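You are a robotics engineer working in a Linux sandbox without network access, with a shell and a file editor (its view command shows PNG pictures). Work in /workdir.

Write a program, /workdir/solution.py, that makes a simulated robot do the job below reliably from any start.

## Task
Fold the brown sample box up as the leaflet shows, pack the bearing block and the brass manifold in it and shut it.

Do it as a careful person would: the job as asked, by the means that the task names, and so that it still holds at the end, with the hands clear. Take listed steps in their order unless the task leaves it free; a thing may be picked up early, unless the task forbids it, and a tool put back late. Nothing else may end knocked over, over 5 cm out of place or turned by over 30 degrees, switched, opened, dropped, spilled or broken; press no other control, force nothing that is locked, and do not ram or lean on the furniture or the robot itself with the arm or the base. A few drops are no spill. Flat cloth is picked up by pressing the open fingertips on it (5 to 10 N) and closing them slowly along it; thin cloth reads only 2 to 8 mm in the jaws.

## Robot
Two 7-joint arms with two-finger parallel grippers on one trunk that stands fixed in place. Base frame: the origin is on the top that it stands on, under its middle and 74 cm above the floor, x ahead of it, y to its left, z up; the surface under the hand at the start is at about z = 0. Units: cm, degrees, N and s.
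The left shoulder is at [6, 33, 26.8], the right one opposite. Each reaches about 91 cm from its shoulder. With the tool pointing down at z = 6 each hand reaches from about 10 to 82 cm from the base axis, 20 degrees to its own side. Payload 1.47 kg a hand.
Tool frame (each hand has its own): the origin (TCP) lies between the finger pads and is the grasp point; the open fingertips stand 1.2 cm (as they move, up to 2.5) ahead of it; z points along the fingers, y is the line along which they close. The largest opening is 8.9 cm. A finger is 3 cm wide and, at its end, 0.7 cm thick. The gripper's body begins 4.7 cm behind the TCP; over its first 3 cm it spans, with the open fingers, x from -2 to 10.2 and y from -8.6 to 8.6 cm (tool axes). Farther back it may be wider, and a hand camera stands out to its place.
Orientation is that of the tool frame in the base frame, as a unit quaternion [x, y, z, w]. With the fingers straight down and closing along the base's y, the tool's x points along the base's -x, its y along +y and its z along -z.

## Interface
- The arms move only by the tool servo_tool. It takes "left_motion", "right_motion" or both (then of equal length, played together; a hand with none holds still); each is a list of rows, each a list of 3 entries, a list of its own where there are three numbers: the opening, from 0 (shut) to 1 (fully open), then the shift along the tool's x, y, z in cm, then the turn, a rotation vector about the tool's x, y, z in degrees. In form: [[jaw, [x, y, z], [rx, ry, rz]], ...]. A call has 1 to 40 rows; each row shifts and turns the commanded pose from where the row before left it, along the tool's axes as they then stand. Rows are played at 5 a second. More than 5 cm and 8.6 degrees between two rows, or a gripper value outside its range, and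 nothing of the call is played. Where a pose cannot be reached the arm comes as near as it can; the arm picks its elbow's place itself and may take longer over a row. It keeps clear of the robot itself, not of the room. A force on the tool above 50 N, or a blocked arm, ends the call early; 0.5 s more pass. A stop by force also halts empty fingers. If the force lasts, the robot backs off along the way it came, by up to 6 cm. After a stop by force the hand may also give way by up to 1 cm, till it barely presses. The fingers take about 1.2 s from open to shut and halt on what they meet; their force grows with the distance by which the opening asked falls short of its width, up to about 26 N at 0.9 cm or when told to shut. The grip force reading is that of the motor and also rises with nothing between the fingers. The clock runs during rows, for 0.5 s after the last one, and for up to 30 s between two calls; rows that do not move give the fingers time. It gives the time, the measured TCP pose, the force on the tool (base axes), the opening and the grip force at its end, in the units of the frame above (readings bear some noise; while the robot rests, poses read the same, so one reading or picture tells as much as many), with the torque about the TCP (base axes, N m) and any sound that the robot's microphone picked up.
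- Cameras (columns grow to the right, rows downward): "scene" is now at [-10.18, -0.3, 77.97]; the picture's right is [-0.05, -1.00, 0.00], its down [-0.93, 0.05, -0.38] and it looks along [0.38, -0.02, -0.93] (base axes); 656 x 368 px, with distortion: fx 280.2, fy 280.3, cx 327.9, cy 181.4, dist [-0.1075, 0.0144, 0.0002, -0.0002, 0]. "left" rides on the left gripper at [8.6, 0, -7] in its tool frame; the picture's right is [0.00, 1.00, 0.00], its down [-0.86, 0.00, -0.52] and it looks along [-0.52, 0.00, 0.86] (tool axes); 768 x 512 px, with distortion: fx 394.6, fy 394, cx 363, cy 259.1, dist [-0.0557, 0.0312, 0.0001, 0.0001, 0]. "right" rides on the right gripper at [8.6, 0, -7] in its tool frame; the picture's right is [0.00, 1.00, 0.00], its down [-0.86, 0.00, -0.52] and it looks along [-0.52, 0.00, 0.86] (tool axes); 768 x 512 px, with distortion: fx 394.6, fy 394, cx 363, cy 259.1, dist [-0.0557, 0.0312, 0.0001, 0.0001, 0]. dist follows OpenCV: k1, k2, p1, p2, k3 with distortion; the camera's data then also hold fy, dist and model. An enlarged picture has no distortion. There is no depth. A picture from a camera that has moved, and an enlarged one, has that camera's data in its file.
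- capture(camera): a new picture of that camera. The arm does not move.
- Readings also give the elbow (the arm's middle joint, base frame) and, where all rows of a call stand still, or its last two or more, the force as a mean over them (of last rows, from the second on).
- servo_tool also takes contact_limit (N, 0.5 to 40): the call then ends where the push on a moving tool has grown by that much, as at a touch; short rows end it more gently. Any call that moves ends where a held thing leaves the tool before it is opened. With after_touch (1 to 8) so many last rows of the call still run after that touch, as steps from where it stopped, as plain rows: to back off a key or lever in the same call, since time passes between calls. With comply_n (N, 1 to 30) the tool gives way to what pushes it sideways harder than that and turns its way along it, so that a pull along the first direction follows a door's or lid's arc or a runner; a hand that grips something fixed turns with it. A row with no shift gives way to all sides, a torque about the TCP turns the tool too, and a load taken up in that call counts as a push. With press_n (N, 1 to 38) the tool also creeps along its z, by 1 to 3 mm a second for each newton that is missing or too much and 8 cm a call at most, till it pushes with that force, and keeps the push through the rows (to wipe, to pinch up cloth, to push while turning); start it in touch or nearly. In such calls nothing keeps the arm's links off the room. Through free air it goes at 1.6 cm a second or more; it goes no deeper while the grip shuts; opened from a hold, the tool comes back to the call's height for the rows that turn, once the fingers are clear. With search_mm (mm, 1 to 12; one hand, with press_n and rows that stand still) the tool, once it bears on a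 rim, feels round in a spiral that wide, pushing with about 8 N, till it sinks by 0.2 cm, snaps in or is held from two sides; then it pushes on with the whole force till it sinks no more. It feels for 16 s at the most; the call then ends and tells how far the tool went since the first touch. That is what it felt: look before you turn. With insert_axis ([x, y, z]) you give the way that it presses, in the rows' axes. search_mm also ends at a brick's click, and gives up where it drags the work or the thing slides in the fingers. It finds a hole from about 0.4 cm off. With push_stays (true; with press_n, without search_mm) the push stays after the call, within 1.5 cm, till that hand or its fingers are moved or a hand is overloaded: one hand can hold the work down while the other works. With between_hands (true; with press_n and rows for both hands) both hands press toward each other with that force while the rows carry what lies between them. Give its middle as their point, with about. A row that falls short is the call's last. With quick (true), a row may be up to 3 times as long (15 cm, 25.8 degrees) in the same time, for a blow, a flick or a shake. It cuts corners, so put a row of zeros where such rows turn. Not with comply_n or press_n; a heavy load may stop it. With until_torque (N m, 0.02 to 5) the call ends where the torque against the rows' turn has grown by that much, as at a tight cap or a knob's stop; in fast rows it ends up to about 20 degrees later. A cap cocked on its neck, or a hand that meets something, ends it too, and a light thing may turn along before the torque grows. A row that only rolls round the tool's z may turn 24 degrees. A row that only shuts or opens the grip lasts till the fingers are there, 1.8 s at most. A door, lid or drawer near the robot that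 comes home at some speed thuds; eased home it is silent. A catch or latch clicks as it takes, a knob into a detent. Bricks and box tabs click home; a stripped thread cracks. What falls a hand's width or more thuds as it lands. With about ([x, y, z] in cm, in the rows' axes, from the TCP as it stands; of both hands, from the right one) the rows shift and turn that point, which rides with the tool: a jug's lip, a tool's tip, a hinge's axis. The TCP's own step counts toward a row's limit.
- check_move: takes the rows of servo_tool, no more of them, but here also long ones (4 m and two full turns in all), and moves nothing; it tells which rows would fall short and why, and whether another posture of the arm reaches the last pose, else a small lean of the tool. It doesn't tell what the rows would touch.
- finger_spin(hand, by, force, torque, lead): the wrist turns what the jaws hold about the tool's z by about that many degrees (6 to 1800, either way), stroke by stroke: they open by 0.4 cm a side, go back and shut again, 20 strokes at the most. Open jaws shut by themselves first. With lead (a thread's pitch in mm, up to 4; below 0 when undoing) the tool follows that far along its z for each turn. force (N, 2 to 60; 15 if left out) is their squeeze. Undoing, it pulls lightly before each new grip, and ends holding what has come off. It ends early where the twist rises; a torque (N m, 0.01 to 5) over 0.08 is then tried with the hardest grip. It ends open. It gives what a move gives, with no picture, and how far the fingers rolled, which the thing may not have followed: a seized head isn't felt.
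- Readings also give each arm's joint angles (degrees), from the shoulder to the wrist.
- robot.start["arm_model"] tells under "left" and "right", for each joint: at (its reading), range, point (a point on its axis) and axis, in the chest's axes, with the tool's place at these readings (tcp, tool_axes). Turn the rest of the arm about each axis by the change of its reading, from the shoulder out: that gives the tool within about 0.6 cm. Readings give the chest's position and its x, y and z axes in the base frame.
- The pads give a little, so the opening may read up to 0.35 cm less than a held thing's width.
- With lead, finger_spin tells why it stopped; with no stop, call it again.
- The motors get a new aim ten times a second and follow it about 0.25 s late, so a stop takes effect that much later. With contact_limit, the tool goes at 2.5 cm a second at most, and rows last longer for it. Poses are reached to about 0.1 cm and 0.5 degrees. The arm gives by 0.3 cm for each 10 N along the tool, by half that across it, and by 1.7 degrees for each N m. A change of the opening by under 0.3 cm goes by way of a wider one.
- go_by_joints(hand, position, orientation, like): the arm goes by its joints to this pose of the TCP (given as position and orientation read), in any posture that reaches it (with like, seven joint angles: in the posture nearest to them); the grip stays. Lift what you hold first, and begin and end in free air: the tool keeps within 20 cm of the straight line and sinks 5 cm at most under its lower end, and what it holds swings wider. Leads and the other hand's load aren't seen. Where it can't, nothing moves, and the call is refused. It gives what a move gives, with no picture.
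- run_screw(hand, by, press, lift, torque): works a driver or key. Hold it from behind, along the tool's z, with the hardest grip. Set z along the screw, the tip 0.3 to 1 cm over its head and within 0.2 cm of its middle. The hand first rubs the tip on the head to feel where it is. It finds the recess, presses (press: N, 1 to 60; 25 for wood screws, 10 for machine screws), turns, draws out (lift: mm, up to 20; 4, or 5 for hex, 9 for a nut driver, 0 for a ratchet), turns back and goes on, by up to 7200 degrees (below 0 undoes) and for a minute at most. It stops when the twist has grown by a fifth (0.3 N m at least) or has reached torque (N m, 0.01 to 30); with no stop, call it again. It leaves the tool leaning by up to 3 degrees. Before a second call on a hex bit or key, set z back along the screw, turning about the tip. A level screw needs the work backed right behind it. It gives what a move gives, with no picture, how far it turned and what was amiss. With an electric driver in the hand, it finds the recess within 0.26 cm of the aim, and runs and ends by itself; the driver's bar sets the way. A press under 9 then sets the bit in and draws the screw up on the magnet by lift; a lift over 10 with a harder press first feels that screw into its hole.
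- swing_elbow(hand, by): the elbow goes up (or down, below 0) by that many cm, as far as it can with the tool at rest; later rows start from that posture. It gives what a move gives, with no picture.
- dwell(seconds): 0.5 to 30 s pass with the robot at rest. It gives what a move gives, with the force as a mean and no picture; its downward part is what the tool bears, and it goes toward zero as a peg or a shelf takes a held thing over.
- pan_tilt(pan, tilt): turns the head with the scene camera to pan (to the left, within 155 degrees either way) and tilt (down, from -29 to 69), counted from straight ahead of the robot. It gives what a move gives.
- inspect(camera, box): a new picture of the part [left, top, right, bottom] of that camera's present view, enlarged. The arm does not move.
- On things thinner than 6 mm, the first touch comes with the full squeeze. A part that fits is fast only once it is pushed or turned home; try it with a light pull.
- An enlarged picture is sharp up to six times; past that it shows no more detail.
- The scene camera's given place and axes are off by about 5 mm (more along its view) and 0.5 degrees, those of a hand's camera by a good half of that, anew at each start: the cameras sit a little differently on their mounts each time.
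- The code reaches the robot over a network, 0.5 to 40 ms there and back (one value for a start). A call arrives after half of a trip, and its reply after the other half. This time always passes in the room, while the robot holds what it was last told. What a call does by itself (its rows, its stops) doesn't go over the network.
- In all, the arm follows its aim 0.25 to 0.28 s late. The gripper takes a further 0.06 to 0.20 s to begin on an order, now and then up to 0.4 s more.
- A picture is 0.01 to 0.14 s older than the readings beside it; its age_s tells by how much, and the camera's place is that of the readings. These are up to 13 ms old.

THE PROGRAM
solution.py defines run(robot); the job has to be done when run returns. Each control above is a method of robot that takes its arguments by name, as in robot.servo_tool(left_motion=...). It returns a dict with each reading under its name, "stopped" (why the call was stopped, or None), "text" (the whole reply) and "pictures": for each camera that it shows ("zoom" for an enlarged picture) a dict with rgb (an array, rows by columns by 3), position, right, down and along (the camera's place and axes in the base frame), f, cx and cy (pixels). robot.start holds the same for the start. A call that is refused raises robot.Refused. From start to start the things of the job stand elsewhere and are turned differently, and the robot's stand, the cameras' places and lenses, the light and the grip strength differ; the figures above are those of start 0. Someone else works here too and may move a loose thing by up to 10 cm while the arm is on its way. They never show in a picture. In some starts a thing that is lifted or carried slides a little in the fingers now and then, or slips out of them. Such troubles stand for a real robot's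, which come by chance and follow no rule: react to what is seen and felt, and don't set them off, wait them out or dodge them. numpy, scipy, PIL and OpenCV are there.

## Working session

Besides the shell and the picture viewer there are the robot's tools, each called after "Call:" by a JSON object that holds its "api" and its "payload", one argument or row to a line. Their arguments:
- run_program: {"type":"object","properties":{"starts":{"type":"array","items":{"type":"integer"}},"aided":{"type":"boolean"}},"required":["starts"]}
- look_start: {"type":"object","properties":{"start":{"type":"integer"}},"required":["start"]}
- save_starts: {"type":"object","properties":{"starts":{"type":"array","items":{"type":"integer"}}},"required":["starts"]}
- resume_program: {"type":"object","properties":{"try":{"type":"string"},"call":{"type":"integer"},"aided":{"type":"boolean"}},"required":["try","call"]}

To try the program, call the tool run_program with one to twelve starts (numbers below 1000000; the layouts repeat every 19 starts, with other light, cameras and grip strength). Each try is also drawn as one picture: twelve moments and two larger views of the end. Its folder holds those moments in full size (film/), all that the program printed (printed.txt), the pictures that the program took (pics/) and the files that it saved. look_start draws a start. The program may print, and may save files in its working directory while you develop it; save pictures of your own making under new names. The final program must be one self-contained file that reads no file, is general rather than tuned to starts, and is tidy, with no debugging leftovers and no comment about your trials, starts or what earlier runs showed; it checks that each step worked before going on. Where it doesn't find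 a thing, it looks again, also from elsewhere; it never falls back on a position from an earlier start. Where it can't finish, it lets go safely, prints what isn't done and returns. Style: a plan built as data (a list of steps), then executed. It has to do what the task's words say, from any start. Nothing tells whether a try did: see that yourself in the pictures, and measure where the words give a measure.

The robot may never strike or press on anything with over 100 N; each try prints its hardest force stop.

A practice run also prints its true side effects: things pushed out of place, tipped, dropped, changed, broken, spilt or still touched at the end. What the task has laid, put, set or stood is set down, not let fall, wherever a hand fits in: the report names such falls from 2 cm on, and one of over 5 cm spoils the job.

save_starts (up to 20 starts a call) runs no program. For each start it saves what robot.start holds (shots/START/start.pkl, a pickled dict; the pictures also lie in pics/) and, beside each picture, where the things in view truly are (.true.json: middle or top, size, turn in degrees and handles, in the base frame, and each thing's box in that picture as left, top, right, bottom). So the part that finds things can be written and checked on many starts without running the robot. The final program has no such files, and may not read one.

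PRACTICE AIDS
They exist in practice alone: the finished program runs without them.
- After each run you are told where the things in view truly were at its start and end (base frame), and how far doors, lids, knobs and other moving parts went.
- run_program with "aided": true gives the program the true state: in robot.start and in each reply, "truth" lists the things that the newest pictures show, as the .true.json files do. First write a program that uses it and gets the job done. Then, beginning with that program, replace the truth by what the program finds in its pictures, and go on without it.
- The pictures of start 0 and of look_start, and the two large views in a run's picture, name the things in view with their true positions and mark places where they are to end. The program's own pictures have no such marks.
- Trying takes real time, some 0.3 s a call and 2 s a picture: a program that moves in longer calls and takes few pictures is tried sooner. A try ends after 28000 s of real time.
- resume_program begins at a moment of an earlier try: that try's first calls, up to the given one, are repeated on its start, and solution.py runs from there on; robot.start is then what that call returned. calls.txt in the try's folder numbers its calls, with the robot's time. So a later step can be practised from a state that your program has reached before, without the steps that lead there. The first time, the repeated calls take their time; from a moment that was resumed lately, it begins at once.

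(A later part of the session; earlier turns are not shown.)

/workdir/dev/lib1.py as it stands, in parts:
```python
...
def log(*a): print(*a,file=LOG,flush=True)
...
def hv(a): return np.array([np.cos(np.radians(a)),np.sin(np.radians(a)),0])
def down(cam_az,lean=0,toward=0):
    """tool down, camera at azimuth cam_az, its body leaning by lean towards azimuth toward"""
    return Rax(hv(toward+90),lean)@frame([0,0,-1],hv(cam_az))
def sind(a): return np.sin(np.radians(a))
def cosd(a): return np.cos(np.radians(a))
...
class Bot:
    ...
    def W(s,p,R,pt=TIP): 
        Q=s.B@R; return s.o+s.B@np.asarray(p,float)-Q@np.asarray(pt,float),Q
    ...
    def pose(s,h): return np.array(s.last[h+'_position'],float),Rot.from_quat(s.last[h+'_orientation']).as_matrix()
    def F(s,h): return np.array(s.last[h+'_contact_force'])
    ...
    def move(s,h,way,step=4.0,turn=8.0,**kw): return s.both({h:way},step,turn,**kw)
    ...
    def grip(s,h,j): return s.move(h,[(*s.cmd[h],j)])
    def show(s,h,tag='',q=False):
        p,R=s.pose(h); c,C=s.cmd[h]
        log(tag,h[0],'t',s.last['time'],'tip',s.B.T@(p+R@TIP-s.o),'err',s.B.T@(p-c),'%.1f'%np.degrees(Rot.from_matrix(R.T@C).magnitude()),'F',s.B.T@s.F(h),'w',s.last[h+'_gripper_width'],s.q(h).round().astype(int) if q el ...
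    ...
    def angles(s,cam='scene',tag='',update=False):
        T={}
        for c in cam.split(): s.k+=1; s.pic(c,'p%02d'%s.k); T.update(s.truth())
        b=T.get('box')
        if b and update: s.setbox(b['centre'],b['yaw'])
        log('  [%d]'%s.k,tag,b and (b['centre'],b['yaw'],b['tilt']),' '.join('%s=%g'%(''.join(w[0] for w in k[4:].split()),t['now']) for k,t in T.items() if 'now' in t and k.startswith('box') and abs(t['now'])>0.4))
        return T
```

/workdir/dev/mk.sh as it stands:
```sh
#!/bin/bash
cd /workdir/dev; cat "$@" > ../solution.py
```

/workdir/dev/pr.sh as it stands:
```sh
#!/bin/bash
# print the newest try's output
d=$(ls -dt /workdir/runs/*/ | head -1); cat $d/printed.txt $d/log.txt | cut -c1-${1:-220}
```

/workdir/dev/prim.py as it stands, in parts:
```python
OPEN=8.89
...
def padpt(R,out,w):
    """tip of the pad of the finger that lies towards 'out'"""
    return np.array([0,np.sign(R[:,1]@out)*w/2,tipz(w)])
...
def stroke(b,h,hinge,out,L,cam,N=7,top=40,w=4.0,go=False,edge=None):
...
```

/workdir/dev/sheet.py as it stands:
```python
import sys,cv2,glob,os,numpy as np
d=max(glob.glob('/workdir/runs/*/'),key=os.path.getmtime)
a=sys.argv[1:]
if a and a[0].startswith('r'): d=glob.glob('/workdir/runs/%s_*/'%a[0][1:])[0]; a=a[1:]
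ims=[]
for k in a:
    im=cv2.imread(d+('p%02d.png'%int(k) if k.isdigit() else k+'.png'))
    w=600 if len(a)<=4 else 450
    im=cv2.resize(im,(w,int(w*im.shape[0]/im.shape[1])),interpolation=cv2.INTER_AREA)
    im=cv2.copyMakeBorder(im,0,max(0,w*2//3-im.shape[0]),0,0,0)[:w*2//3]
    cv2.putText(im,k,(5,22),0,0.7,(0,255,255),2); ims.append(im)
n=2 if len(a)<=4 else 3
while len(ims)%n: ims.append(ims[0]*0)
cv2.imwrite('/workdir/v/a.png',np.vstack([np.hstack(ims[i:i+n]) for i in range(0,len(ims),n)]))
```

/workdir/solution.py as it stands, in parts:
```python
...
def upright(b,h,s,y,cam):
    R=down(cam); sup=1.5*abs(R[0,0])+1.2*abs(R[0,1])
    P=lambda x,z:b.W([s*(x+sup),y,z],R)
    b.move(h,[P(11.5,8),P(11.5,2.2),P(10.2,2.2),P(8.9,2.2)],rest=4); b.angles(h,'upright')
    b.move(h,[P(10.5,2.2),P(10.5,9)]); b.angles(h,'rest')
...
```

Call:
{"api": "resume_program", "payload": {
  "try": "024_start13",
  "call": 122,
  "aided": true
}}

```text
start 13: the program ran to its end; ended at 400 s after 22 calls; force stops 0; side effects: sb box is still touched; picture: runs/025_start13/film.png
truly, at the start (base frame, cm): brown sample box middle [15.6, -2.5, 0.2], turned 7.0 degrees; bearing block middle [56.1, -35.2, 0.9], turned -60.0 degrees; brown sample box inside top [15.6, -2.4, 0.3], turned 7.0 degrees; brass manifold middle [26.1, 29.0, 0.9], turned -147.0 degrees; leaflet middle [44.9, 3.0, 13.3], turned -92.0 degrees; brown sample box right back ear middle [25.6, 9.5, 0.2], turned to 0.0 degrees (shut 90.0, open 0.0); stapler arm middle [39.5, -30.9, 4.1], turned to -0.0 degrees (shut 0.0, open 9.0); brown sample box right side middle [26.9, -1.1, 0.2], turned to -0.0 degrees (shut 90.0, open 0.0); brown sample box right front ear middle [28.2, -11.8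, 0.2], turned to -0.0 degrees (shut 90.0, open 0.0); brown sample box right lid wing middle [23.1, 20.2, 0.2], turned to 0.0 degrees (shut 90.0, open 0.0); stapler middle [39.5, -31.0, 1.6], turned 77.0 degrees; brown sample box back wall middle [14.2, 8.3, 0.2], turned to -0.0 degrees (shut 90.0, open 0.0); brown sample box inner wall middle [17.7, -19.5, 0.2], turned to -0.0 degrees (shut 90.0, open 0.0); brown sample box wall top middle [17.3, -16.5, 0.2], turned to -0.0 degrees (shut 90.0, open 0.0); brown sample box front wall middle [16.9, -13.4, 0.2], turned to -0.0 degrees (shut 90.0, open 0.0); brown sample box lid middle [12.9, 18.6, 0.2], turned to 0.0 degrees (shut 90.0, open 0.0)
truly, at the end (base frame, cm): brown sample box middle [26.7, -3.2, 0.1], turned 2.0 degrees; bearing block middle [56.1, -35.2, 0.9], turned -60.0 degrees; brown sample box inside top [26.7, -3.0, 0.3], turned 2.0 degrees; brass manifold middle [27.0, 45.9, 0.9], turned -120.0 degrees; brown sample box back wall middle [26.3, 7.7, 0.2], turned to 0.3 degrees (shut 90.0, open 0.0); brown sample box right front ear middle [33.2, -10.6, 3.4], turned to 93.2 degrees (shut 90.0, open 0.0); brown sample box right back ear middle [35.4, 7.9, 2.8], turned to -0.3 degrees (shut 90.0, open 0.0); brown sample box left back ear middle [17.0, 7.2, 2.8], turned to -0.1 degrees (shut 90.0, open 0.0); brown sample box right side middle [35.8, -2.8, 2.9], turned to 79.9 degrees (shut 90.0, open 0.0); brown sample box inner wall middle [27.4, -20.3, 0.5], turned to 0.9 degrees (shut 90.0, open 0.0); brown sample box wall top middle [27.3, -17.2, 0.4], turned to 0.5 degrees (shut 90.0, open 0.0); brown sample box left side middle [17.4, -3.6, 2.8], turned to 76.5 degrees (shut 90.0, open 0.0);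 brown sample box front wall middle [27.1, -14.1, 0.2], turned to 1.9 degrees (shut 90.0, open 0.0); stapler arm middle [39.5, -30.9, 4.1], turned to -0.0 degrees (shut 0.0, open 9.0); stapler middle [39.5, -31.0, 1.6], turned 77.0 degrees; brown sample box left front ear middle [20.6, -11.1, 3.5], turned to 93.6 degrees (shut 90.0, open 0.0)
truly, parts that move: brown sample box right back ear turns from 90 (shut) to 0 (open) degrees: 0 at the start, -0.3 to 0 on the way, -0.3 at the end; stapler arm turns from 0 (shut) to 9 (open) degrees: -0 at the start, -0 to -0 on the way, -0 at the end; brown sample box right side turns from 90 (shut) to 0 (open) degrees: -0 at the start, -0 to 91.3 on the way, 79.9 at the end; brown sample box right front ear turns from 90 (shut) to 0 (open) degrees: -0 at the start, -0 to 93.4 on the way, 93.2 at the end; brown sample box right lid wing turns from 90 (shut) to 0 (open) degrees: 0 at the start, 0 to 0 on the way, 0 at the end; brown sample box back wall turns from 90 (shut) to 0 (open) degrees: -0 at the start, -0 to 0.3 on the way, 0.3 at the end; brown sample box inner wall turns from 90 (shut) to 0 (open) degrees: -0 at the start, -0 to 0.9 on the way, 0.9 at the end; brown sample box wall top turns from 90 (shut) to 0 (open) degrees: -0 at the start, -0 to 1.1 on the way, 0.5 at the end
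```

```bash
cd /workdir/dev; ./pr.sh | tail -45; tail -1 $(ls -dt ../runs/*/ | head -1)calls.txt
```

```text
  [1]  ([27.1, -3.1, 0.1], 5.0, 0) ls=76.5 lfe=93.6 rs=79.9 rfe=93.3
   touch [  8.08 -17.43   0.15] [2.14 0.41 2.3 ]
   push [  8.   -17.46   0.15] [ 3.73 -0.93  2.4 ]
   lift [  7.64 -15.79   5.41] [-0.65  0.56 -0.3 ]
  [2] lifted ([27.0, -3.1, 0.1], 4.0, 0) rfe=93.3 iw=0.8 wt=1.1 rs=79.9 ls=76.5 lfe=93.6
  [3] released ([27.0, -3.1, 0.1], 4.0, 0) rfe=93.3 rs=79.9 iw=0.8 ls=76.5 wt=1.1 lfe=93.6
   touch [  8.14 -17.45   0.15] [ 2.59 -0.28  2.8 ]
   push [  7.95 -17.52   0.14] [ 3.34 -0.94  2.4 ]
   lift [  7.63 -15.74   5.44] [-0.34  0.83 -0.1 ]
  [4] lifted ([26.8, -3.2, 0.1], 3.0, 0) rfe=93.2 iw=0.9 wt=0.9 fw=0.5 rs=79.9 ls=76.5 lfe=93.6
  [5] released ([26.8, -3.2, 0.1], 3.0, 0) rfe=93.2 rs=79.9 iw=0.9 wt=0.9 ls=76.5 fw=0.5 lfe=93.6
   touch [  8.18 -17.47   0.16] [ 3.33 -1.48  1.4 ]
   push [  8.04 -17.5    0.15] [ 3.55 -1.09 -0.4 ]
   lift [  7.72 -15.78   5.43] [-0.07  0.5  -0.2 ]
  [6] lifted ([26.7, -3.2, 0.1], 2.0, 0) iw=0.9 rfe=93.2 wt=0.5 fw=1.9 rs=79.9 ls=76.5 lfe=93.6
  [7] released ([26.7, -3.2, 0.1], 2.0, 0) rfe=93.2 rs=79.9 iw=0.9 wt=0.5 ls=76.5 fw=1.9 lfe=93.6
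  [8]  ([26.7, -3.2, 0.1], 2.0, 0) rfe=93.2 rs=79.9 iw=0.9 wt=0.5 ls=76.5 fw=1.9 lfe=93.6
144 399.8 s capture
```

```bash
cd /workdir/dev; cat > e9.py <<'EOF'
def run(robot):
    b=Bot(robot); h='right'; b.angles('right',update=True); b.show('left')
    b.move(h,[b.W([-5,-14,10],down(-45)),b.W([0,-19,6],down(0,6,-90))])
    def test(N,lean,z0,w=4.0):
        log('--',N,lean,z0); b.angles(h,update=True)
        L=11.45; out=-90; o=hv(out); R=down(0,lean,out); pt=padpt(R,o,w); H=np.array([0,-8.15,0.]); Z=np.array([0,0,1.])
        P=lambda d,z:b.W(H+o*d+Z*z,R,pt)
        push=lambda:b.F(h)@b.B@o
        def at():
            p,Q=b.pose(h); v=b.B.T@(p+Q@pt-b.o)-H; return np.array([v@o,v[2],push(),b.F(h)[2]])
        b.move(h,[(*P(L+0.8,3),w/OPEN)])
        b.move(h,[P(L+0.8,0.5),P(L+0.7,z0),P(L+0.1,z0),P(L-0.3,z0)],rest=3); d=L-0.3
        d-=min(0.8,(N-push())*0.062); b.move(h,[P(d,z0)],rest=2); log('   push',at())
        r=L-N*0.062
        for a in (3,6,9,12):
            b.move(h,[P(d-r*(1-cosd(a)),z0+(L-0.28)*sind(a))],rest=2); b.angles(h,str(at()))
        b.move(h,[P(L+0.9,(L-0.28)*sind(a))]); b.angles(h,'released')
    test(7,6,0.04); test(12,6,-0.1); test(12,0,-0.1,4); test(7,12,-0.1)
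EOF
sed -i "s/if 'now' in t and k.startswith('box') and abs(t\['now'\])>0.4))/if 'now' in t and k.startswith('box') and abs(t['now']-s.old.get(k,0))>0.35))\n        s.old.update({k:t['now'] for k,t in T.items() if 'now' in t and abs(t['now']-s.old.get(k,0))>0.35})/; s/s.k=0$/s.k=0; s.old={}/" lib1.py
./mk.sh lib1.py kin0.py prim.py e9.py
```

```text
(no output)
```

Call:
{"api": "resume_program", "payload": {
  "try": "024_start13",
  "call": 122,
  "aided": true
}}

```text
start 13: the program ran to its end; ended at 417 s after 58 calls; force stops 0; side effects: sb box is still touched; picture: runs/026_start13/film.png
truly, at the start (base frame, cm): brown sample box middle [15.6, -2.5, 0.2], turned 7.0 degrees; bearing block middle [56.1, -35.2, 0.9], turned -60.0 degrees; brown sample box inside top [15.6, -2.4, 0.3], turned 7.0 degrees; brass manifold middle [26.1, 29.0, 0.9], turned -147.0 degrees; leaflet middle [44.9, 3.0, 13.3], turned -92.0 degrees; brown sample box right back ear middle [25.6, 9.5, 0.2], turned to 0.0 degrees (shut 90.0, open 0.0); stapler arm middle [39.5, -30.9, 4.1], turned to -0.0 degrees (shut 0.0, open 9.0); brown sample box right side middle [26.9, -1.1, 0.2], turned to -0.0 degrees (shut 90.0, open 0.0); brown sample box right front ear middle [28.2, -11.8, 0.2], turned to -0.0 degrees (shut 90.0, open 0.0); brown sample box right lid wing middle [23.1, 20.2, 0.2], turned to 0.0 degrees (shut 90.0, open 0.0); stapler middle [39.5, -31.0, 1.6], turned 77.0 degrees; brown sample box back wall middle [14.2, 8.3, 0.2], turned to -0.0 degrees (shut 90.0, open 0.0); brown sample box inner wall middle [17.7, -19.5, 0.2], turned to -0.0 degrees (shut 90.0, open 0.0); brown sample box wall top middle [17.3, -16.5, 0.2], turned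 to -0.0 degrees (shut 90.0, open 0.0); brown sample box front wall middle [16.9, -13.4, 0.2], turned to -0.0 degrees (shut 90.0, open 0.0); brown sample box lid middle [12.9, 18.6, 0.2], turned to 0.0 degrees (shut 90.0, open 0.0)
truly, at the end (base frame, cm): brown sample box middle [27.1, -2.6, 0.2], turned 5.0 degrees; bearing block middle [56.1, -35.2, 0.9], turned -60.0 degrees; brown sample box inside top [27.1, -2.4, 0.3], turned 5.0 degrees; brass manifold middle [27.0, 45.9, 0.9], turned -120.0 degrees; brown sample box inner wall middle [28.5, -19.6, 0.2], turned to 0.7 degrees (shut 90.0, open 0.0); brown sample box back wall middle [26.2, 8.3, 0.2], turned to 0.0 degrees (shut 90.0, open 0.0); brown sample box wall top middle [28.2, -16.6, 0.2], turned to 0.4 degrees (shut 90.0, open 0.0); brown sample box front wall middle [28.0, -13.5, 0.2], turned to 0.0 degrees (shut 90.0, open 0.0); brown sample box right back ear middle [35.3, 8.9, 2.9], turned to -0.3 degrees (shut 90.0, open 0.0); brown sample box right side middle [36.2, -1.8, 2.9], turned to 79.8 degrees (shut 90.0, open 0.0); brown sample box left back ear middle [16.9, 7.4, 2.8], turned to -0.1 degrees (shut 90.0, open 0.0); brown sample box left side middle [17.8, -3.4, 2.8], turned to 76.4 degrees (shut 90.0, open 0.0); brown sample box right front ear middle [33.9, -9.7, 3.4], turned to 93.2 degrees (shut 90.0, open 0.0); brown sample box left front ear middle [21.3, -10.7, 3.5], turned to 93.5 degrees (shut 90.0, open 0.0); stapler middle [39.5, -31.0, 1.6], turned 77.0 degrees; stapler arm middle [39.5, -30.9, 4.1], turned to -0.0 degrees (shut 0.0, open 9.0)
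truly, parts that move: brown sample box right back ear turns from 90 (shut) to 0 (open) degrees: 0 at the start, -0.3 to 0 on the way, -0.3 at the end; stapler arm turns from 0 (shut) to 9 (open) degrees: -0 at the start, -0 to -0 on the way, -0 at the end; brown sample box right side turns from 90 (shut) to 0 (open) degrees: -0 at the start, -0 to 79.9 on the way, 79.8 at the end; brown sample box right front ear turns from 90 (shut) to 0 (open) degrees: -0 at the start, -0 to 93.3 on the way, 93.2 at the end; brown sample box right lid wing turns from 90 (shut) to 0 (open) degrees: 0 at the start, 0 to 0 on the way, 0 at the end; brown sample box back wall turns from 90 (shut) to 0 (open) degrees: -0 at the start, -0 to 0.2 on the way, 0 at the end; brown sample box inner wall turns from 90 (shut) to 0 (open) degrees: -0 at the start, -0 to 7.3 on the way, 0.7 at the end; brown sample box wall top turns from 90 (shut) to 0 (open) degrees: -0 at the start, -0.2 to 7.7 on the way, 0.4 at the end
```

```bash
cd /workdir/dev; ./pr.sh | tail -45; tail -1 $(ls -dt ../runs/*/ | head -1)calls.txt
```

```text
  [1]  ([27.1, -3.1, 0.1], 5.0, 0) ls=76.5 lfe=93.6 rs=79.9 rfe=93.3
 l t 374.9 tip [0.16 5.06 0.28] err [0.04 0.06 0.66] 0.0 F [ 1.27  1.9  22.  ] w 0.0 
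-- 7 6 0.04
  [2]  ([27.1, -3.1, 0.1], 5.0, 0) 
   push [11.35  0.07  7.79  1.7 ]
  [3] [11.3   0.55  7.99 -0.4 ] ([27.1, -3.1, 0.1], 5.0, 0) iw=1.2 wt=1.3 fw=1.2
  [4] [11.26  1.11  7.38 -0.6 ] ([27.1, -3.1, 0.1], 5.0, 0) iw=2.8 wt=3 fw=2.4
  [5] [11.14  1.74  6.87  0.6 ] ([27.1, -3.0, 0.1], 5.0, 0) iw=4.2 wt=4.5 fw=4.2
  [6] [11.03  2.37  6.08  0.9 ] ([27.1, -3.0, 0.1], 5.0, 0) iw=5.6 wt=6 fw=6
  [7] released ([27.1, -3.0, 0.1], 5.0, 0) iw=0.4 wt=0.3 fw=0
-- 12 6 -0.1
  [8]  ([27.1, -3.0, 0.1], 5.0, 0) 
   push [11.32  0.04 11.96  5.8 ]
  [9] [11.32  0.35 11.49  0.  ] ([27.1, -3.0, 0.1], 5.0, 0) wt=0.8 fw=1.1
  [10] [11.22  1.04 11.24  1.6 ] ([27.1, -3.0, 0.1], 5.0, 0) iw=3.3 wt=3.5 fw=1.8
  [11] [11.12  1.66  9.21  1.1 ] ([27.1, -3.0, 0.1], 5.0, 0) iw=5.6 wt=5.9 fw=2.8
  [12] [10.98  2.22  9.44  2.6 ] ([27.1, -3.0, 0.1], 5.0, 0) iw=7.3 wt=7.7 fw=3.9
  [13] released ([27.1, -3.0, 0.1], 5.0, 0) iw=0.3 wt=0.2 fw=-0
-- 12 0 -0.1
  [14]  ([27.1, -3.0, 0.1], 5.0, 0) 
   push [11.39  0.02 15.4   8.5 ]
  [15] [11.3   0.43 13.3   2.5 ] ([27.1, -2.9, 0.1], 5.0, 0) iw=2.4 wt=1.9
   >> stopped in row 3 (right hand): the held thing left the tool; the commanded pose is now the measured one
  [16] [11.19  0.91  0.34 -0.7 ] ([27.1, -2.8, 0.2], 5.0, 0) iw=1 wt=0.9 fw=0.7
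  [17] [10.67  1.66  0.38 -0.4 ] ([27.1, -2.8, 0.2], 5.0, 0) 
  [18] [10.51  2.21 -0.07 -0.7 ] ([27.1, -2.8, 0.2], 5.0, 0) 
  [19] released ([27.1, -2.8, 0.2], 5.0, 0) 
-- 7 12 -0.1
  [20]  ([27.1, -2.8, 0.2], 5.0, 0) 
   push [11.37  0.14  8.45  8.7 ]
  [21] [11.15  0.47  4.81  0.3 ] ([27.1, -2.6, 0.2], 5.0, 0) fw=2.4
  [22] [11.08  1.    3.94  1.4 ] ([27.1, -2.6, 0.2], 5.0, 0) iw=1.7 wt=2.1 fw=4.2
  [23] [11.01  1.66  4.33  0.3 ] ([27.1, -2.6, 0.2], 5.0, 0) iw=3.1 wt=3.6 fw=6
  [24] [10.88  2.19  2.94 -0.2 ] ([27.1, -2.6, 0.2], 5.0, 0) iw=4 wt=4.6 fw=7.7
  [25] released ([27.1, -2.6, 0.2], 5.0, 0) iw=0.7 wt=0.4 fw=0
180 417.0 s capture
```

```bash
cd /workdir/dev; cat >> prim.py <<'EOF'
def chain(b,h,hinge,out,C,cam,top=90,lap=1.2,w=4.0,lean=10,secs=4):
    o=hv(out); R=down(out+cam,lean,out); pt=padpt(R,o,w); H=np.array([hinge[0],hinge[1],0.]); Z=np.array([0,0,1.])
    P=lambda d,z:b.W(H+o*d+Z*z,R,pt)
    b.move(h,[P(C+1.8,3),P(C+1.6,0.1),P(C-0.1,0.1)],rest=2); b.show(h,'at')
    a0=np.degrees(np.arcsin(lap/C))
    for lo,hi in ((a0,30),(30,60),(60,top)):
        b.move(h,[P(C*cosd(a)-0.15,0.1+C*sind(a)-lap) for a in np.linspace(lo,hi,8)[1:]],rest=2); b.show(h,hi); b.angles(h)
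    b.last=b.r.dwell(seconds=secs)
    b.move(h,[P(C*cosd(a)+0.5,C*sind(a)-lap) for a in np.linspace(top,40,6)]); b.angles(h,'rest')
def rollover(b,h,cam=0):
    def Pz(T,w,lean):
        R=down(cam,lean,-90); return (*b.W([0,T[0],T[1]],R,padpt(R,hv(90),w)+(0)),w/OPEN)
    w=6
    b.move(h,[Pz((-16.5,9),w,15),Pz((-16.5,7),w,15)]); b.angles(h,'before')
    C=10.0
    b.move(h,[Pz((-8.15-C*cosd(a)-0.9,C*sind(a)),w,15) for a in np.linspace(45,90,9)],rest=2); b.show(h,'up'); b.angles(h)
    def T(be,r=4.1):
        piv=np.array([-8.15+0.7*sind(be/2),5.7+0.7*cosd(be/2)]); u=np.array([sind(be),cosd(be)]); n=np.array([-cosd(be),sind(be)])
        return piv+r*u+0.15*n-np.array([0.65*max(0,cosd(be)),0])
    for lo,hi in ((0,45),(45,75),(75,95)):
        b.move(h,[Pz(T(be),w,15) for be in np.linspace(lo,hi,6)[1:]],rest=2); b.show(h,hi); b.angles(h)
    for be,lean in ((105,15),(120,12),(135,8),(150,4),(162,0)):
        t=T(be,3.8); w=(t[0]+8.45)/cosd(lean)
        b.move(h,[Pz(t,w,lean)],rest=3); b.show(h,be); b.angles(h)
    R=down(cam); b.move(h,[(*b.W([0,-7.8,2.2],R),0)],rest=8); b.show(h,'pinch'); b.angles(h)
    b.grip(h,2.5/OPEN); b.move(h,[b.W([0,-7.8,12],R)]); b.angles(h+' scene','rest')
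EOF
cat > e9.py <<'EOF'
def run(robot):
    b=Bot(robot); h='right'; b.angles('right',update=True)
    p,R=b.cmd['left']; b.move('left',[(p-[0,0,0.3],R)],rest=3); b.show('left')
    b.move(h,[b.W([-5,-14,10],down(-45)),b.W([0,-19,6],down(0,6,-90))])
    stroke(b,h,(0,-14.05),-90,5.55,90,N=12,top=45)
    chain(b,h,(0,-8.15),-90,10.9,90)
    rollover(b,h)
EOF
./mk.sh lib1.py kin0.py prim.py e9.py
```

```text
(no output)
```

Call:
{"api": "resume_program", "payload": {
  "try": "024_start13",
  "call": 122,
  "aided": true
}}

```text
start 13: the program ran to its end; ended at 422 s after 46 calls; force stops 3, the hardest at 58 N; side effects: sb box is still touched; picture: runs/027_start13/film.png
truly, at the start (base frame, cm): brown sample box middle [15.6, -2.5, 0.2], turned 7.0 degrees; bearing block middle [56.1, -35.2, 0.9], turned -60.0 degrees; brown sample box inside top [15.6, -2.4, 0.3], turned 7.0 degrees; brass manifold middle [26.1, 29.0, 0.9], turned -147.0 degrees; leaflet middle [44.9, 3.0, 13.3], turned -92.0 degrees; brown sample box right back ear middle [25.6, 9.5, 0.2], turned to 0.0 degrees (shut 90.0, open 0.0); stapler arm middle [39.5, -30.9, 4.1], turned to -0.0 degrees (shut 0.0, open 9.0); brown sample box right side middle [26.9, -1.1, 0.2], turned to -0.0 degrees (shut 90.0, open 0.0); brown sample box right front ear middle [28.2, -11.8, 0.2], turned to -0.0 degrees (shut 90.0, open 0.0); brown sample box right lid wing middle [23.1, 20.2, 0.2], turned to 0.0 degrees (shut 90.0, open 0.0); stapler middle [39.5, -31.0, 1.6], turned 77.0 degrees; brown sample box back wall middle [14.2, 8.3, 0.2], turned to -0.0 degrees (shut 90.0, open 0.0); brown sample box inner wall middle [17.7, -19.5, 0.2], turned to -0.0 degrees (shut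 90.0, open 0.0); brown sample box wall top middle [17.3, -16.5, 0.2], turned to -0.0 degrees (shut 90.0, open 0.0); brown sample box front wall middle [16.9, -13.4, 0.2], turned to -0.0 degrees (shut 90.0, open 0.0); brown sample box lid middle [12.9, 18.6, 0.2], turned to 0.0 degrees (shut 90.0, open 0.0)
truly, at the end (base frame, cm): brown sample box middle [27.1, -1.6, 0.2], turned 5.0 degrees; brown sample box inside top [27.1, -1.4, 0.3], turned 5.0 degrees; brass manifold middle [27.0, 45.9, 0.9], turned -120.0 degrees; brown sample box back wall middle [26.2, 9.3, 0.2], turned to 0.0 degrees (shut 90.0, open 0.0); brown sample box inner wall middle [28.3, -15.1, 7.2], turned to 8.1 degrees (shut 90.0, open 0.0); brown sample box wall top middle [28.2, -13.5, 4.6], turned to 1.2 degrees (shut 90.0, open 0.0); brown sample box right side middle [36.3, -0.8, 2.9], turned to 77.7 degrees (shut 90.0, open 0.0); brown sample box left side middle [17.8, -2.5, 2.8], turned to 74.5 degrees (shut 90.0, open 0.0); brown sample box right back ear middle [35.4, 9.9, 2.8], turned to -0.3 degrees (shut 90.0, open 0.0); brown sample box left back ear middle [16.8, 8.3, 2.8], turned to -0.1 degrees (shut 90.0, open 0.0); brown sample box front wall middle [28.0, -11.5, 2.3], turned to 49.8 degrees (shut 90.0, open 0.0); brown sample box left front ear middle [21.3, -9.8, 3.6], turned to 93.6 degrees (shut 90.0, open 0.0); brown sample box right front ear middle [34.2, -8.7, 3.5], turned to 93.3 degrees (shut 90.0, open 0.0); brown sample box lid middle [25.2, 19.6, 0.2], turned to -0.0 degrees (shut 90.0, open 0.0); brown sample box left lid wing middle [14.9, 19.0, 0.2], turned to 0.1 degrees (shut 90.0, open 0.0); stapler arm middle [39.5, -30.9, 4.1], turned to -0.0 degrees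 (shut 0.0, open 9.0)
truly, parts that move: brown sample box right back ear turns from 90 (shut) to 0 (open) degrees: 0 at the start, -0.3 to 0 on the way, -0.3 at the end; stapler arm turns from 0 (shut) to 9 (open) degrees: -0 at the start, -0 to -0 on the way, -0 at the end; brown sample box right side turns from 90 (shut) to 0 (open) degrees: -0 at the start, -0 to 79.9 on the way, 77.7 at the end; brown sample box right front ear turns from 90 (shut) to 0 (open) degrees: -0 at the start, -0 to 100.7 on the way, 93.3 at the end; brown sample box right lid wing turns from 90 (shut) to 0 (open) degrees: 0 at the start, 0 to 0 on the way, 0 at the end; brown sample box back wall turns from 90 (shut) to 0 (open) degrees: -0 at the start, -0 to 0.4 on the way, 0 at the end; brown sample box inner wall turns from 90 (shut) to 0 (open) degrees: -0 at the start, -0 to 29.2 on the way, 8.1 at the end; brown sample box wall top turns from 90 (shut) to 0 (open) degrees: -0 at the start, -7.8 to 15.9 on the way, 1.2 at the end
```

```bash
cd /workdir/dev; ./pr.sh | tail -55; tail -1 $(ls -dt ../runs/*/ | head -1)calls.txt
```

```text
  [1]  ([27.1, -3.1, 0.1], 5.0, 0) ls=76.5 lfe=93.6 rs=79.9 rfe=93.3
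 l t 376.3 tip [0.17 5.06 0.28] err [0.04 0.06 0.95] 0.2 F [-1.71  3.36 31.2 ] w 0.0 
   touch [5.49 0.07] 5.010868366069776
   push [5.33 0.04] 13.621720641032617
   lift [3.8  3.91] [ -1.67 -11.1    6.5 ]
  [2] lifted ([27.1, -3.1, 0.1], 5.0, 0) iw=29.2 wt=15.2
  [3] released ([27.1, -3.1, 0.1], 5.0, 0) iw=10 wt=1.3
at r t 389.9 tip [  0.09 -17.26   0.39] err [ 0.09 -0.27  0.02] 0.6 F [-0.19 -5.6   2.  ] w 4.15 
30 r t 392.2 tip [  0.07 -15.6    4.61] err [ 0.08 -0.12 -0.01] 0.5 F [ 0.44 -3.05  2.  ] w 4.12 
  [4]  ([27.1, -3.1, 0.1], 5.0, 0) iw=25 wt=12.9 fw=10.1 l=-0.4
60 r t 394.6 tip [  0.07 -11.52   8.61] err [ 0.07 -0.03  0.  ] 0.5 F [ 0.59 -2.46  2.  ] w 4.07 
  [5]  ([27.1, -3.1, 0.1], 5.0, 0) iw=28.3 bw=0.4 wt=15.9 fw=38.1
90 r t 397.0 tip [ 0.06 -6.01 10.06] err [ 0.06  0.02 -0.01] 0.4 F [ 0.8  -1.17  1.6 ] w 4.04 
  [6]  ([27.1, -3.1, 0.1], 5.0, 0) iw=23.3 wt=12.6 fw=76.4
  [7] rest ([27.1, -3.1, 0.1], 5.0, 0) iw=12.6 wt=4.2 fw=41.5
  [8] before ([27.1, -3.1, 0.1], 5.0, 0) iw=14.5 wt=5.2 fw=30
up r t 407.2 tip [  0.05 -11.83   8.91] err [0.06 0.03 0.06] 0.4 F [ 0.23  0.28 -0.1 ] w 6.01 
  [9]  ([27.1, -3.1, 0.1], 5.0, 0) iw=12.8 wt=4.4 fw=45.3
45 r t 409.2 tip [ 0.04 -8.4   8.14] err [ 0.05 -0.04 -0.07] 0.5 F [ 0.16 -0.52  0.  ] w 6.03 
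  [10]  ([27.1, -3.1, 0.1], 5.0, 0) iw=14 wt=5.6 fw=61.9
75 r t 411.2 tip [ 0.1  -6.86  6.28] err [ 0.11 -0.08 -0.04] 0.4 F [ 0.58 -2.56  0.4 ] w 6.08 
  [11]  ([27.1, -3.1, 0.1], 5.0, 0) iw=12.6 wt=5 fw=73.8
95 r t 413.2 tip [ 0.07 -6.36  4.9 ] err [ 0.07 -0.01  0.08] 0.4 F [-0.27 -1.88  4.8 ] w 6.08 
  [12]  ([27.2, -3.1, 0.1], 5.0, 0) wt=3.9 fw=75.4
105 r t 414.6 tip [ 0.09 -6.22  4.96] err [ 0.09 -0.05  0.45] 1.1 F [-3.46 -5.12 14.4 ] w 4.89 
  [13]  ([27.2, -3.1, 0.1], 5.0, 0) wt=-3.4 iw=3.6 fw=84.5
120 r t 415.9 tip [ 0.11 -6.15  4.77] err [0.1  0.18 1.06] 0.9 F [-8.05 -3.71 30.3 ] w 4.41 
  [14]  ([27.2, -3.1, 0.1], 5.0, 0) wt=-6.7 iw=2.1 fw=89
135 r t 417.3 tip [ 0.19 -6.19  4.64] err [0.16 0.42 1.57] 1.0 F [-10.88  -3.87  46.  ] w 3.85 
  [15]  ([27.2, -3.1, 0.1], 5.0, 0) wt=-7.8 iw=1.4 fw=92 rfe=100.3 lfe=97.5
   >> stopped in row 2 (right hand): the force on the tool passed its limit at 58 N (the readings are from after the stop); the commanded pose is now the measured one
150 r t 418.2 tip [ 0.2  -6.27  4.54] err [0. 0. 0.] 0.0 F [-1.06 -0.61  0.6 ] w 3.79 
  [16]  ([27.2, -2.9, 0.2], 5.0, 0) wt=1 iw=10.7 fw=89.5 rfe=94.9 lfe=94.7 rs=79.4
   >> stopped in row 3 (right hand): the force on the tool passed its limit at 58 N (the readings are from after the stop); the commanded pose is now the measured one
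162 r t 419.2 tip [ 0.19 -6.56  4.45] err [0. 0. 0.] 0.0 F [-1.61 -1.16  2.8 ] w 2.61 
  [17]  ([27.2, -2.5, 0.2], 5.0, 0) fw=87.5 bw=0 rfe=94.2 lfe=94.2 rs=78.8 ls=76.1 l=-0
   >> stopped in row 3 (right hand): the force on the tool passed its limit at 55 N (the readings are from after the stop); the commanded pose is now the measured one
pinch r t 420.2 tip [ 0.29 -6.67  4.52] err [0. 0. 0.] 0.0 F [-2.37 -1.8   5.4 ] w 0.73 
  [18]  ([27.1, -1.6, 0.2], 5.0, 0) wt=-1.5 iw=3.1 rfe=100 lfe=98.3 rs=77.7 ls=74.5
  [20] rest ([27.1, -1.6, 0.2], 5.0, 0) iw=8.1 wt=1.2 fw=49.8 lfe=93.6 rfe=93.3
168 421.9 s capture
```

```bash
cd /workdir/dev; sed -i 's/\[Pz((-16.5,9),w,15),Pz((-16.5,7),w,15)\]/[Pz((-18.5,11),w,15),Pz((-18.5,6.5),w,15)]/' prim.py
cat > e9.py <<'EOF'
def run(robot):
    b=Bot(robot); h='right'; b.angles('right',update=True)
    chain(b,h,(0,-8.15),-90,10.7,90,top=110)
    rollover(b,h)
EOF
./mk.sh lib1.py kin0.py prim.py e9.py; sed -n '123,136p' ../runs/027_start13/calls.txt | tr '\n' ';'
```

```text
123 374.9 s capture;124 376.3 s servo_tool;125 379.2 s servo_tool;126 380.5 s servo_tool;127 382.4 s servo_tool;128 384.0 s servo_tool;129 387.6 s servo_tool;130 387.6 s capture;131 388.3 s servo_tool;132 388.3 s capture;133 389.9 s servo_tool;134 392.2 s servo_tool;135 392.2 s capture;136 394.6 s servo_tool;
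```

Call:
{"api": "resume_program", "payload": {
  "try": "027_start13",
  "call": 132,
  "aided": true
}}

```text
start 13: the program ran to its end; ended at 430 s after 37 calls; force stops 0; side effects: sb box is still touched; sb box inner is still touched; picture: runs/028_start13/film.png
truly, at the start (base frame, cm): brown sample box middle [15.6, -2.5, 0.2], turned 7.0 degrees; bearing block middle [56.1, -35.2, 0.9], turned -60.0 degrees; brown sample box inside top [15.6, -2.4, 0.3], turned 7.0 degrees; brass manifold middle [26.1, 29.0, 0.9], turned -147.0 degrees; leaflet middle [44.9, 3.0, 13.3], turned -92.0 degrees; brown sample box right back ear middle [25.6, 9.5, 0.2], turned to 0.0 degrees (shut 90.0, open 0.0); stapler arm middle [39.5, -30.9, 4.1], turned to -0.0 degrees (shut 0.0, open 9.0); brown sample box right side middle [26.9, -1.1, 0.2], turned to -0.0 degrees (shut 90.0, open 0.0); brown sample box right front ear middle [28.2, -11.8, 0.2], turned to -0.0 degrees (shut 90.0, open 0.0); brown sample box right lid wing middle [23.1, 20.2, 0.2], turned to 0.0 degrees (shut 90.0, open 0.0); stapler middle [39.5, -31.0, 1.6], turned 77.0 degrees; brown sample box back wall middle [14.2, 8.3, 0.2], turned to -0.0 degrees (shut 90.0, open 0.0); brown sample box inner wall middle [17.7, -19.5, 0.2], turned to -0.0 degrees (shut 90.0, open 0.0); brown sample box wall top middle [17.3, -16.5, 0.2], turned to -0.0 degrees (shut 90.0, open 0.0); brown sample box front wall middle [16.9, -13.4, 0.2], turned to -0.0 degrees (shut 90.0, open 0.0); brown sample box lid middle [12.9, 18.6, 0.2], turned to 0.0 degrees (shut 90.0, open 0.0)
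truly, at the end (base frame, cm): brown sample box middle [27.2, -3.0, 0.2], turned 5.0 degrees; bearing block middle [56.1, -35.2, 0.9], turned -60.0 degrees; brown sample box inside top [27.2, -2.9, 0.3], turned 5.0 degrees; brass manifold middle [27.0, 45.9, 0.9], turned -120.0 degrees; brown sample box wall top middle [27.9, -11.1, 6.0], turned to 23.6 degrees (shut 90.0, open 0.0); brown sample box inner wall middle [27.6, -8.3, 6.7], turned to 58.4 degrees (shut 90.0, open 0.0); brown sample box front wall middle [27.9, -11.2, 2.9], turned to 89.5 degrees (shut 90.0, open 0.0); brown sample box back wall middle [26.2, 7.9, 0.2], turned to 0.2 degrees (shut 90.0, open 0.0); brown sample box right front ear middle [34.1, -10.2, 3.4], turned to 92.1 degrees (shut 90.0, open 0.0); brown sample box left front ear middle [21.4, -11.0, 3.5], turned to 98.3 degrees (shut 90.0, open 0.0); brown sample box right back ear middle [35.4, 8.5, 2.8], turned to -0.3 degrees (shut 90.0, open 0.0); brown sample box left back ear middle [17.0, 6.9, 2.8], turned to -0.1 degrees (shut 90.0, open 0.0); brown sample box right side middle [36.3, -2.2, 2.9], turned to 78.9 degrees (shut 90.0, open 0.0); brown sample box left side middle [17.9, -3.8, 2.8], turned to 76.9 degrees (shut 90.0, open 0.0); brown sample box lid middle [25.3, 18.2, 0.2], turned to -0.2 degrees (shut 90.0, open 0.0); brown sample box left lid wing middle [15.0, 17.6, 0.2], turned to 0.0 degrees (shut 90.0, open 0.0)
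truly, parts that move: brown sample box right back ear turns from 90 (shut) to 0 (open) degrees: 0 at the start, -0.3 to 0 on the way, -0.3 at the end; stapler arm turns from 0 (shut) to 9 (open) degrees: -0 at the start, -0 to -0 on the way, -0 at the end; brown sample box right side turns from 90 (shut) to 0 (open) degrees: -0 at the start, -0 to 79.9 on the way, 78.9 at the end; brown sample box right front ear turns from 90 (shut) to 0 (open) degrees: -0 at the start, -0 to 123.1 on the way, 92.1 at the end; brown sample box right lid wing turns from 90 (shut) to 0 (open) degrees: 0 at the start, 0 to 0 on the way, 0 at the end; brown sample box back wall turns from 90 (shut) to 0 (open) degrees: -0 at the start, -0 to 0.4 on the way, 0.2 at the end; brown sample box inner wall turns from 90 (shut) to 0 (open) degrees: -0 at the start, -0 to 78.7 on the way, 58.4 at the end; brown sample box wall top turns from 90 (shut) to 0 (open) degrees: -0 at the start, -0 to 31.5 on the way, 23.6 at the end
```

```bash
cd /workdir/dev; ./pr.sh | tail -55; tail -1 $(ls -dt ../runs/*/ | head -1)calls.txt
```

```text
  [1]  ([27.1, -3.1, 0.1], 5.0, 0) iw=10 wt=1.3 rs=79.9 ls=76.5 rfe=93.3 lfe=93.6
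at r t 389.9 tip [  0.01 -17.23   0.37] err [ 0.02 -0.43  0.  ] 1.1 F [-2.2  -7.94  3.5 ] w 4.22 
30 r t 392.3 tip [  0.02 -15.4    4.58] err [ 0.02 -0.09  0.06] 0.6 F [ 0.98 -3.7   1.1 ] w 4.09 
  [2]  ([27.1, -3.0, 0.1], 5.0, 0) iw=27.4 wt=14.4 fw=8.9 l=-0.4
60 r t 394.6 tip [ -0.01 -11.4    8.46] err [ 0.   -0.01  0.02] 0.6 F [-1.   -3.43  2.1 ] w 4.09 
  [3]  ([27.1, -3.1, 0.1], 5.0, 0) iw=29 bw=0.4 wt=16 fw=38.3
110 r t 397.0 tip [-0.01 -2.38  9.1 ] err [-0.    0.   -0.12] 0.7 F [-0.54 -1.56  0.8 ] w 4.09 
  [4]  ([27.1, -3.1, 0.1], 5.0, 0) iw=28 wt=17.2 fw=94.9 rs=79 ls=76.1 lfe=111.7 rfe=123.1
  [5] rest ([27.2, -3.1, 0.1], 5.0, 0) iw=12.7 wt=5.8 fw=46.5 rs=77.9 ls=75.2 lfe=93.7 rfe=93.4
  [6] before ([27.2, -3.1, 0.1], 5.0, 0) iw=10.4 wt=3.8 fw=40.6
up r t 407.4 tip [  0.04 -11.88   8.9 ] err [ 0.04 -0.02  0.05] 0.3 F [ 0.51 -1.05 -1.6 ] w 6.02 
  [7]  ([27.2, -3.1, 0.1], 5.0, 0) iw=14.5 wt=7.5 fw=81.6
45 r t 409.4 tip [ 0.02 -8.4   8.23] err [ 0.02 -0.04  0.02] 0.2 F [ 0.08 -1.41  1.7 ] w 6.05 
  [8]  ([27.2, -3.1, 0.1], 5.0, 0) iw=23.5 wt=14.3 fw=93 lfe=101.1 rfe=103.8
75 r t 411.4 tip [ 0.04 -6.87  6.47] err [ 0.04 -0.11  0.15] 0.2 F [-0.29  0.13  4.3 ] w 6.07 
  [9]  ([27.2, -3.1, 0.1], 5.0, 0) wt=31.5 iw=33.1 fw=94.6 lfe=108.5 rfe=114 rs=77.5
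95 r t 413.3 tip [ 0.05 -6.05  5.42] err [0.05 0.25 0.59] 1.0 F [-1.45  1.73 13.8 ] w 6.36 
  [10]  ([27.2, -3.1, 0.1], 5.0, 0) wt=22.9 iw=54.9 lfe=109.6 rfe=116.3 ls=76.2
105 r t 415.2 tip [ 0.08 -5.75  5.42] err [0.07 0.32 0.88] 1.4 F [-4.94  3.14 21.  ] w 5.15 
  [11]  ([27.2, -3.1, 0.1], 5.0, 0) wt=18.9 iw=65.8 rfe=112.8 ls=77.6
120 r t 416.6 tip [ 0.06 -5.56  5.28] err [0.06 0.63 1.54] 2.4 F [-7.85  5.51 34.9 ] w 5.0 
  [12]  ([27.2, -3.1, 0.1], 5.0, 0) iw=72.5 wt=15.7 fw=93.9 lfe=109.1 rfe=112.2 rs=78.2 ls=78.3
135 r t 418.0 tip [ 0.16 -6.66  3.52] err [ 0.15 -0.08  0.45] 0.5 F [ 0.41 -3.35 12.9 ] w 4.55 
  [13]  ([27.2, -3.1, 0.1], 5.0, 0) wt=19.6 iw=71.4 fw=89.4 rfe=100.3 lfe=98.6
150 r t 419.3 tip [ 0.15 -7.13  2.87] err [ 0.16 -0.16  0.31] 0.6 F [ 0.42 -5.56  9.1 ] w 3.94 
  [14]  ([27.2, -3.1, 0.1], 5.0, 0) wt=20.5 iw=66.6 fw=88.4 rfe=93.4 lfe=95.3 ls=77.6
162 r t 420.7 tip [ 0.16 -7.18  2.71] err [0.17 0.12 0.43] 0.5 F [-1.75 -0.45 13.4 ] w 3.87 
  [15]  ([27.2, -3.1, 0.1], 5.0, 0) wt=17.6 iw=73.2 fw=90 lfe=97.2 ls=78.2
pinch r t 423.1 tip [ 0.18 -7.62  2.6 ] err [0.17 0.18 0.4 ] 0.4 F [ 1.    0.01 10.1 ] w 3.74 
  [16]  ([27.2, -3.1, 0.1], 5.0, 0) wt=18 iw=78.7 fw=85.1 rfe=88.4 lfe=89.8 rs=78.8 ls=78.8
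   >> stopped in row 3 (right hand): the held thing left the tool; the commanded pose is now the measured one
  [18] rest ([27.2, -3.0, 0.2], 5.0, 0) wt=23.6 iw=58.4 fw=89.6 rfe=92.1 lfe=98.5 ls=76.9
169 430.0 s capture
```

```bash
cd /workdir/dev; python3 sheet.py 8 10 12 18
```

```text
(no output)
```

View /workdir/v/a.png

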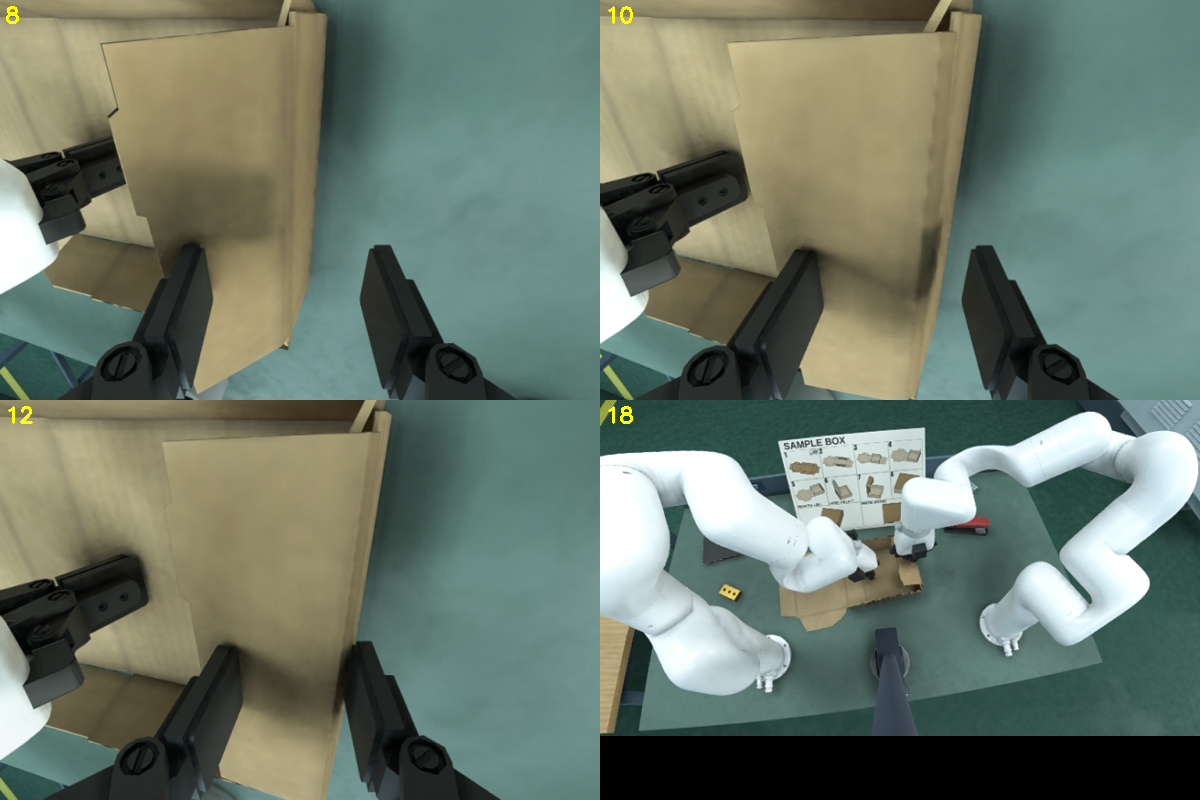

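```bash
cd /workdir
sed -n '/^def run/,$p' runs/014_start13/solution.py; cut -c1-170 runs/014_start13/log.txt
```

```text
def run(robot):
    b=Bot(robot); T=b.angles('right',update=True); h='right'
    R=down(-90,6,0); sg=1 if (R@[0,1,0])[0]>0 else -1
    Y=0; pt=[0,-sg*0.6,2.45]
    def arc(a,r=3.8): return b.W([8.65+r*cosd(a)+0.15*sind(a),Y,0.15+r*sind(a)-0.15*cosd(a)],down(-90,0,0),pt)
    b.move(h,[arc(80),arc(65),arc(50)],rest=4); b.show(h); b.angles('right','released')
    for a,w in ((130,0),(130,20),(140,0),(150,0),(160,0),(170,0)):
        b.move(h,[arc(x) for x in range(60,a+1,10)],rest=10); b.show(h,a)
        if w: b.last=robot.dwell(seconds=w); b.show(h,a)
        b.angles('right')
        b.move(h,[arc(x) for x in range(a,49,-10)],rest=4); b.angles('right','released')
    b.last=robot.dwell(seconds=30); b.angles('right','30 s')
    b.last=robot.dwell(seconds=30); b.angles('right scene','60 s')
  [1]  ([15.3, -2.7, 0.1], 7.0, 0) rs=111.2
 r t 68.2 tip [13.03  0.26  3.57] err [1.16 0.22 0.61] 1.9 F [15.05 -0.54 18.9 ] w 0.0 
  [2] released ([15.3, -2.7, 0.1], 7.0, 0) rs=48.6
130 r t 72.3 tip [ 6.99 -0.17  2.56] err [ 0.06 -0.17 -0.6 ] 0.3 F [ 1.27 -0.36  2.9 ] w 0.0 
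  [3]  ([15.3, -2.7, 0.1], 7.0, 0) rs=134.6 rbe=-1.1 rfe=-0.9
  [4] released ([15.3, -2.7, 0.2], 7.0, 0) rs=73.5 rfe=-0.9 rbe=-1.1
130 r t 79.7 tip [ 6.96 -0.18  2.52] err [ 0.02 -0.19 -0.64] 0.4 F [ 4.59 -1.17  2.  ] w 0.0 
130 r t 100.2 tip [ 6.93 -0.19  2.52] err [-0.01 -0.19 -0.64] 0.4 F [ 3.45 -1.43  1.5 ] w 0.0 
  [5]  ([15.3, -2.7, 0.1], 7.0, 0) rs=135.6 rbe=-2.4 rfe=-2.4
  [6] released ([15.3, -2.8, 0.2], 7.0, 0) rs=80.7 rfe=-1.2 rbe=-1.2
140 r t 107.7 tip [ 6.71 -0.14  2.26] err [ 0.25 -0.15 -0.45] 0.7 F [ 8.19 -1.41  4.1 ] w 0.0 
  [7]  ([15.3, -2.8, 0.1], 7.0, 0) rs=140.2 rbe=-11.3 rfe=-11.3
  [8] released ([15.3, -2.8, 0.2], 7.0, 0) rs=82.4 rfe=-0.9 rbe=-0.9
150 r t 115.7 tip [ 6.46 -0.12  1.97] err [ 0.39 -0.12 -0.21] 0.9 F [ 9.5  -3.08  9.2 ] w 0.0 
  [9]  ([15.3, -2.8, 0.1], 7.0, 0) rs=145.2 rbe=-24.1 rfe=-24.1
  [10] released ([15.3, -2.8, 0.2], 7.0, 0) rs=84.9 rfe=-8.4 rbe=-8.4
160 r t 124.0 tip [ 6.11 -0.19  1.39] err [ 0.34 -0.19 -0.2 ] 0.8 F [ 7.63 -4.36  9.7 ] w 0.0 
  [11]  ([15.3, -2.8, 0.1], 7.0, 0) rs=157.6 rfe=-65.8 rbe=-65.8
  [12] released ([15.3, -2.8, 0.2], 7.0, 0) rs=89.7 rfe=-31.4 rbe=-31.4
170 r t 132.7 tip [ 6.02 -0.13  1.19] err [ 0.44 -0.13  0.23] 1.0 F [ 9.1  -8.77 21.8 ] w 0.0 
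  [13]  ([15.3, -2.8, 0.1], 7.0, 0) rs=160.8 rfe=-77.2 rbe=-77.1
  [14] released ([15.3, -2.8, 0.2], 7.0, 0) rs=93.9 rfe=-40 rbe=-40
  [15] 30 s ([15.3, -2.8, 0.2], 7.0, 0) rs=93.8 rfe=-40 rbe=-40
  [17] 60 s ([15.3, -2.8, 0.2], 7.0, 0) rs=93.8 rfe=-40 rbe=-40
```

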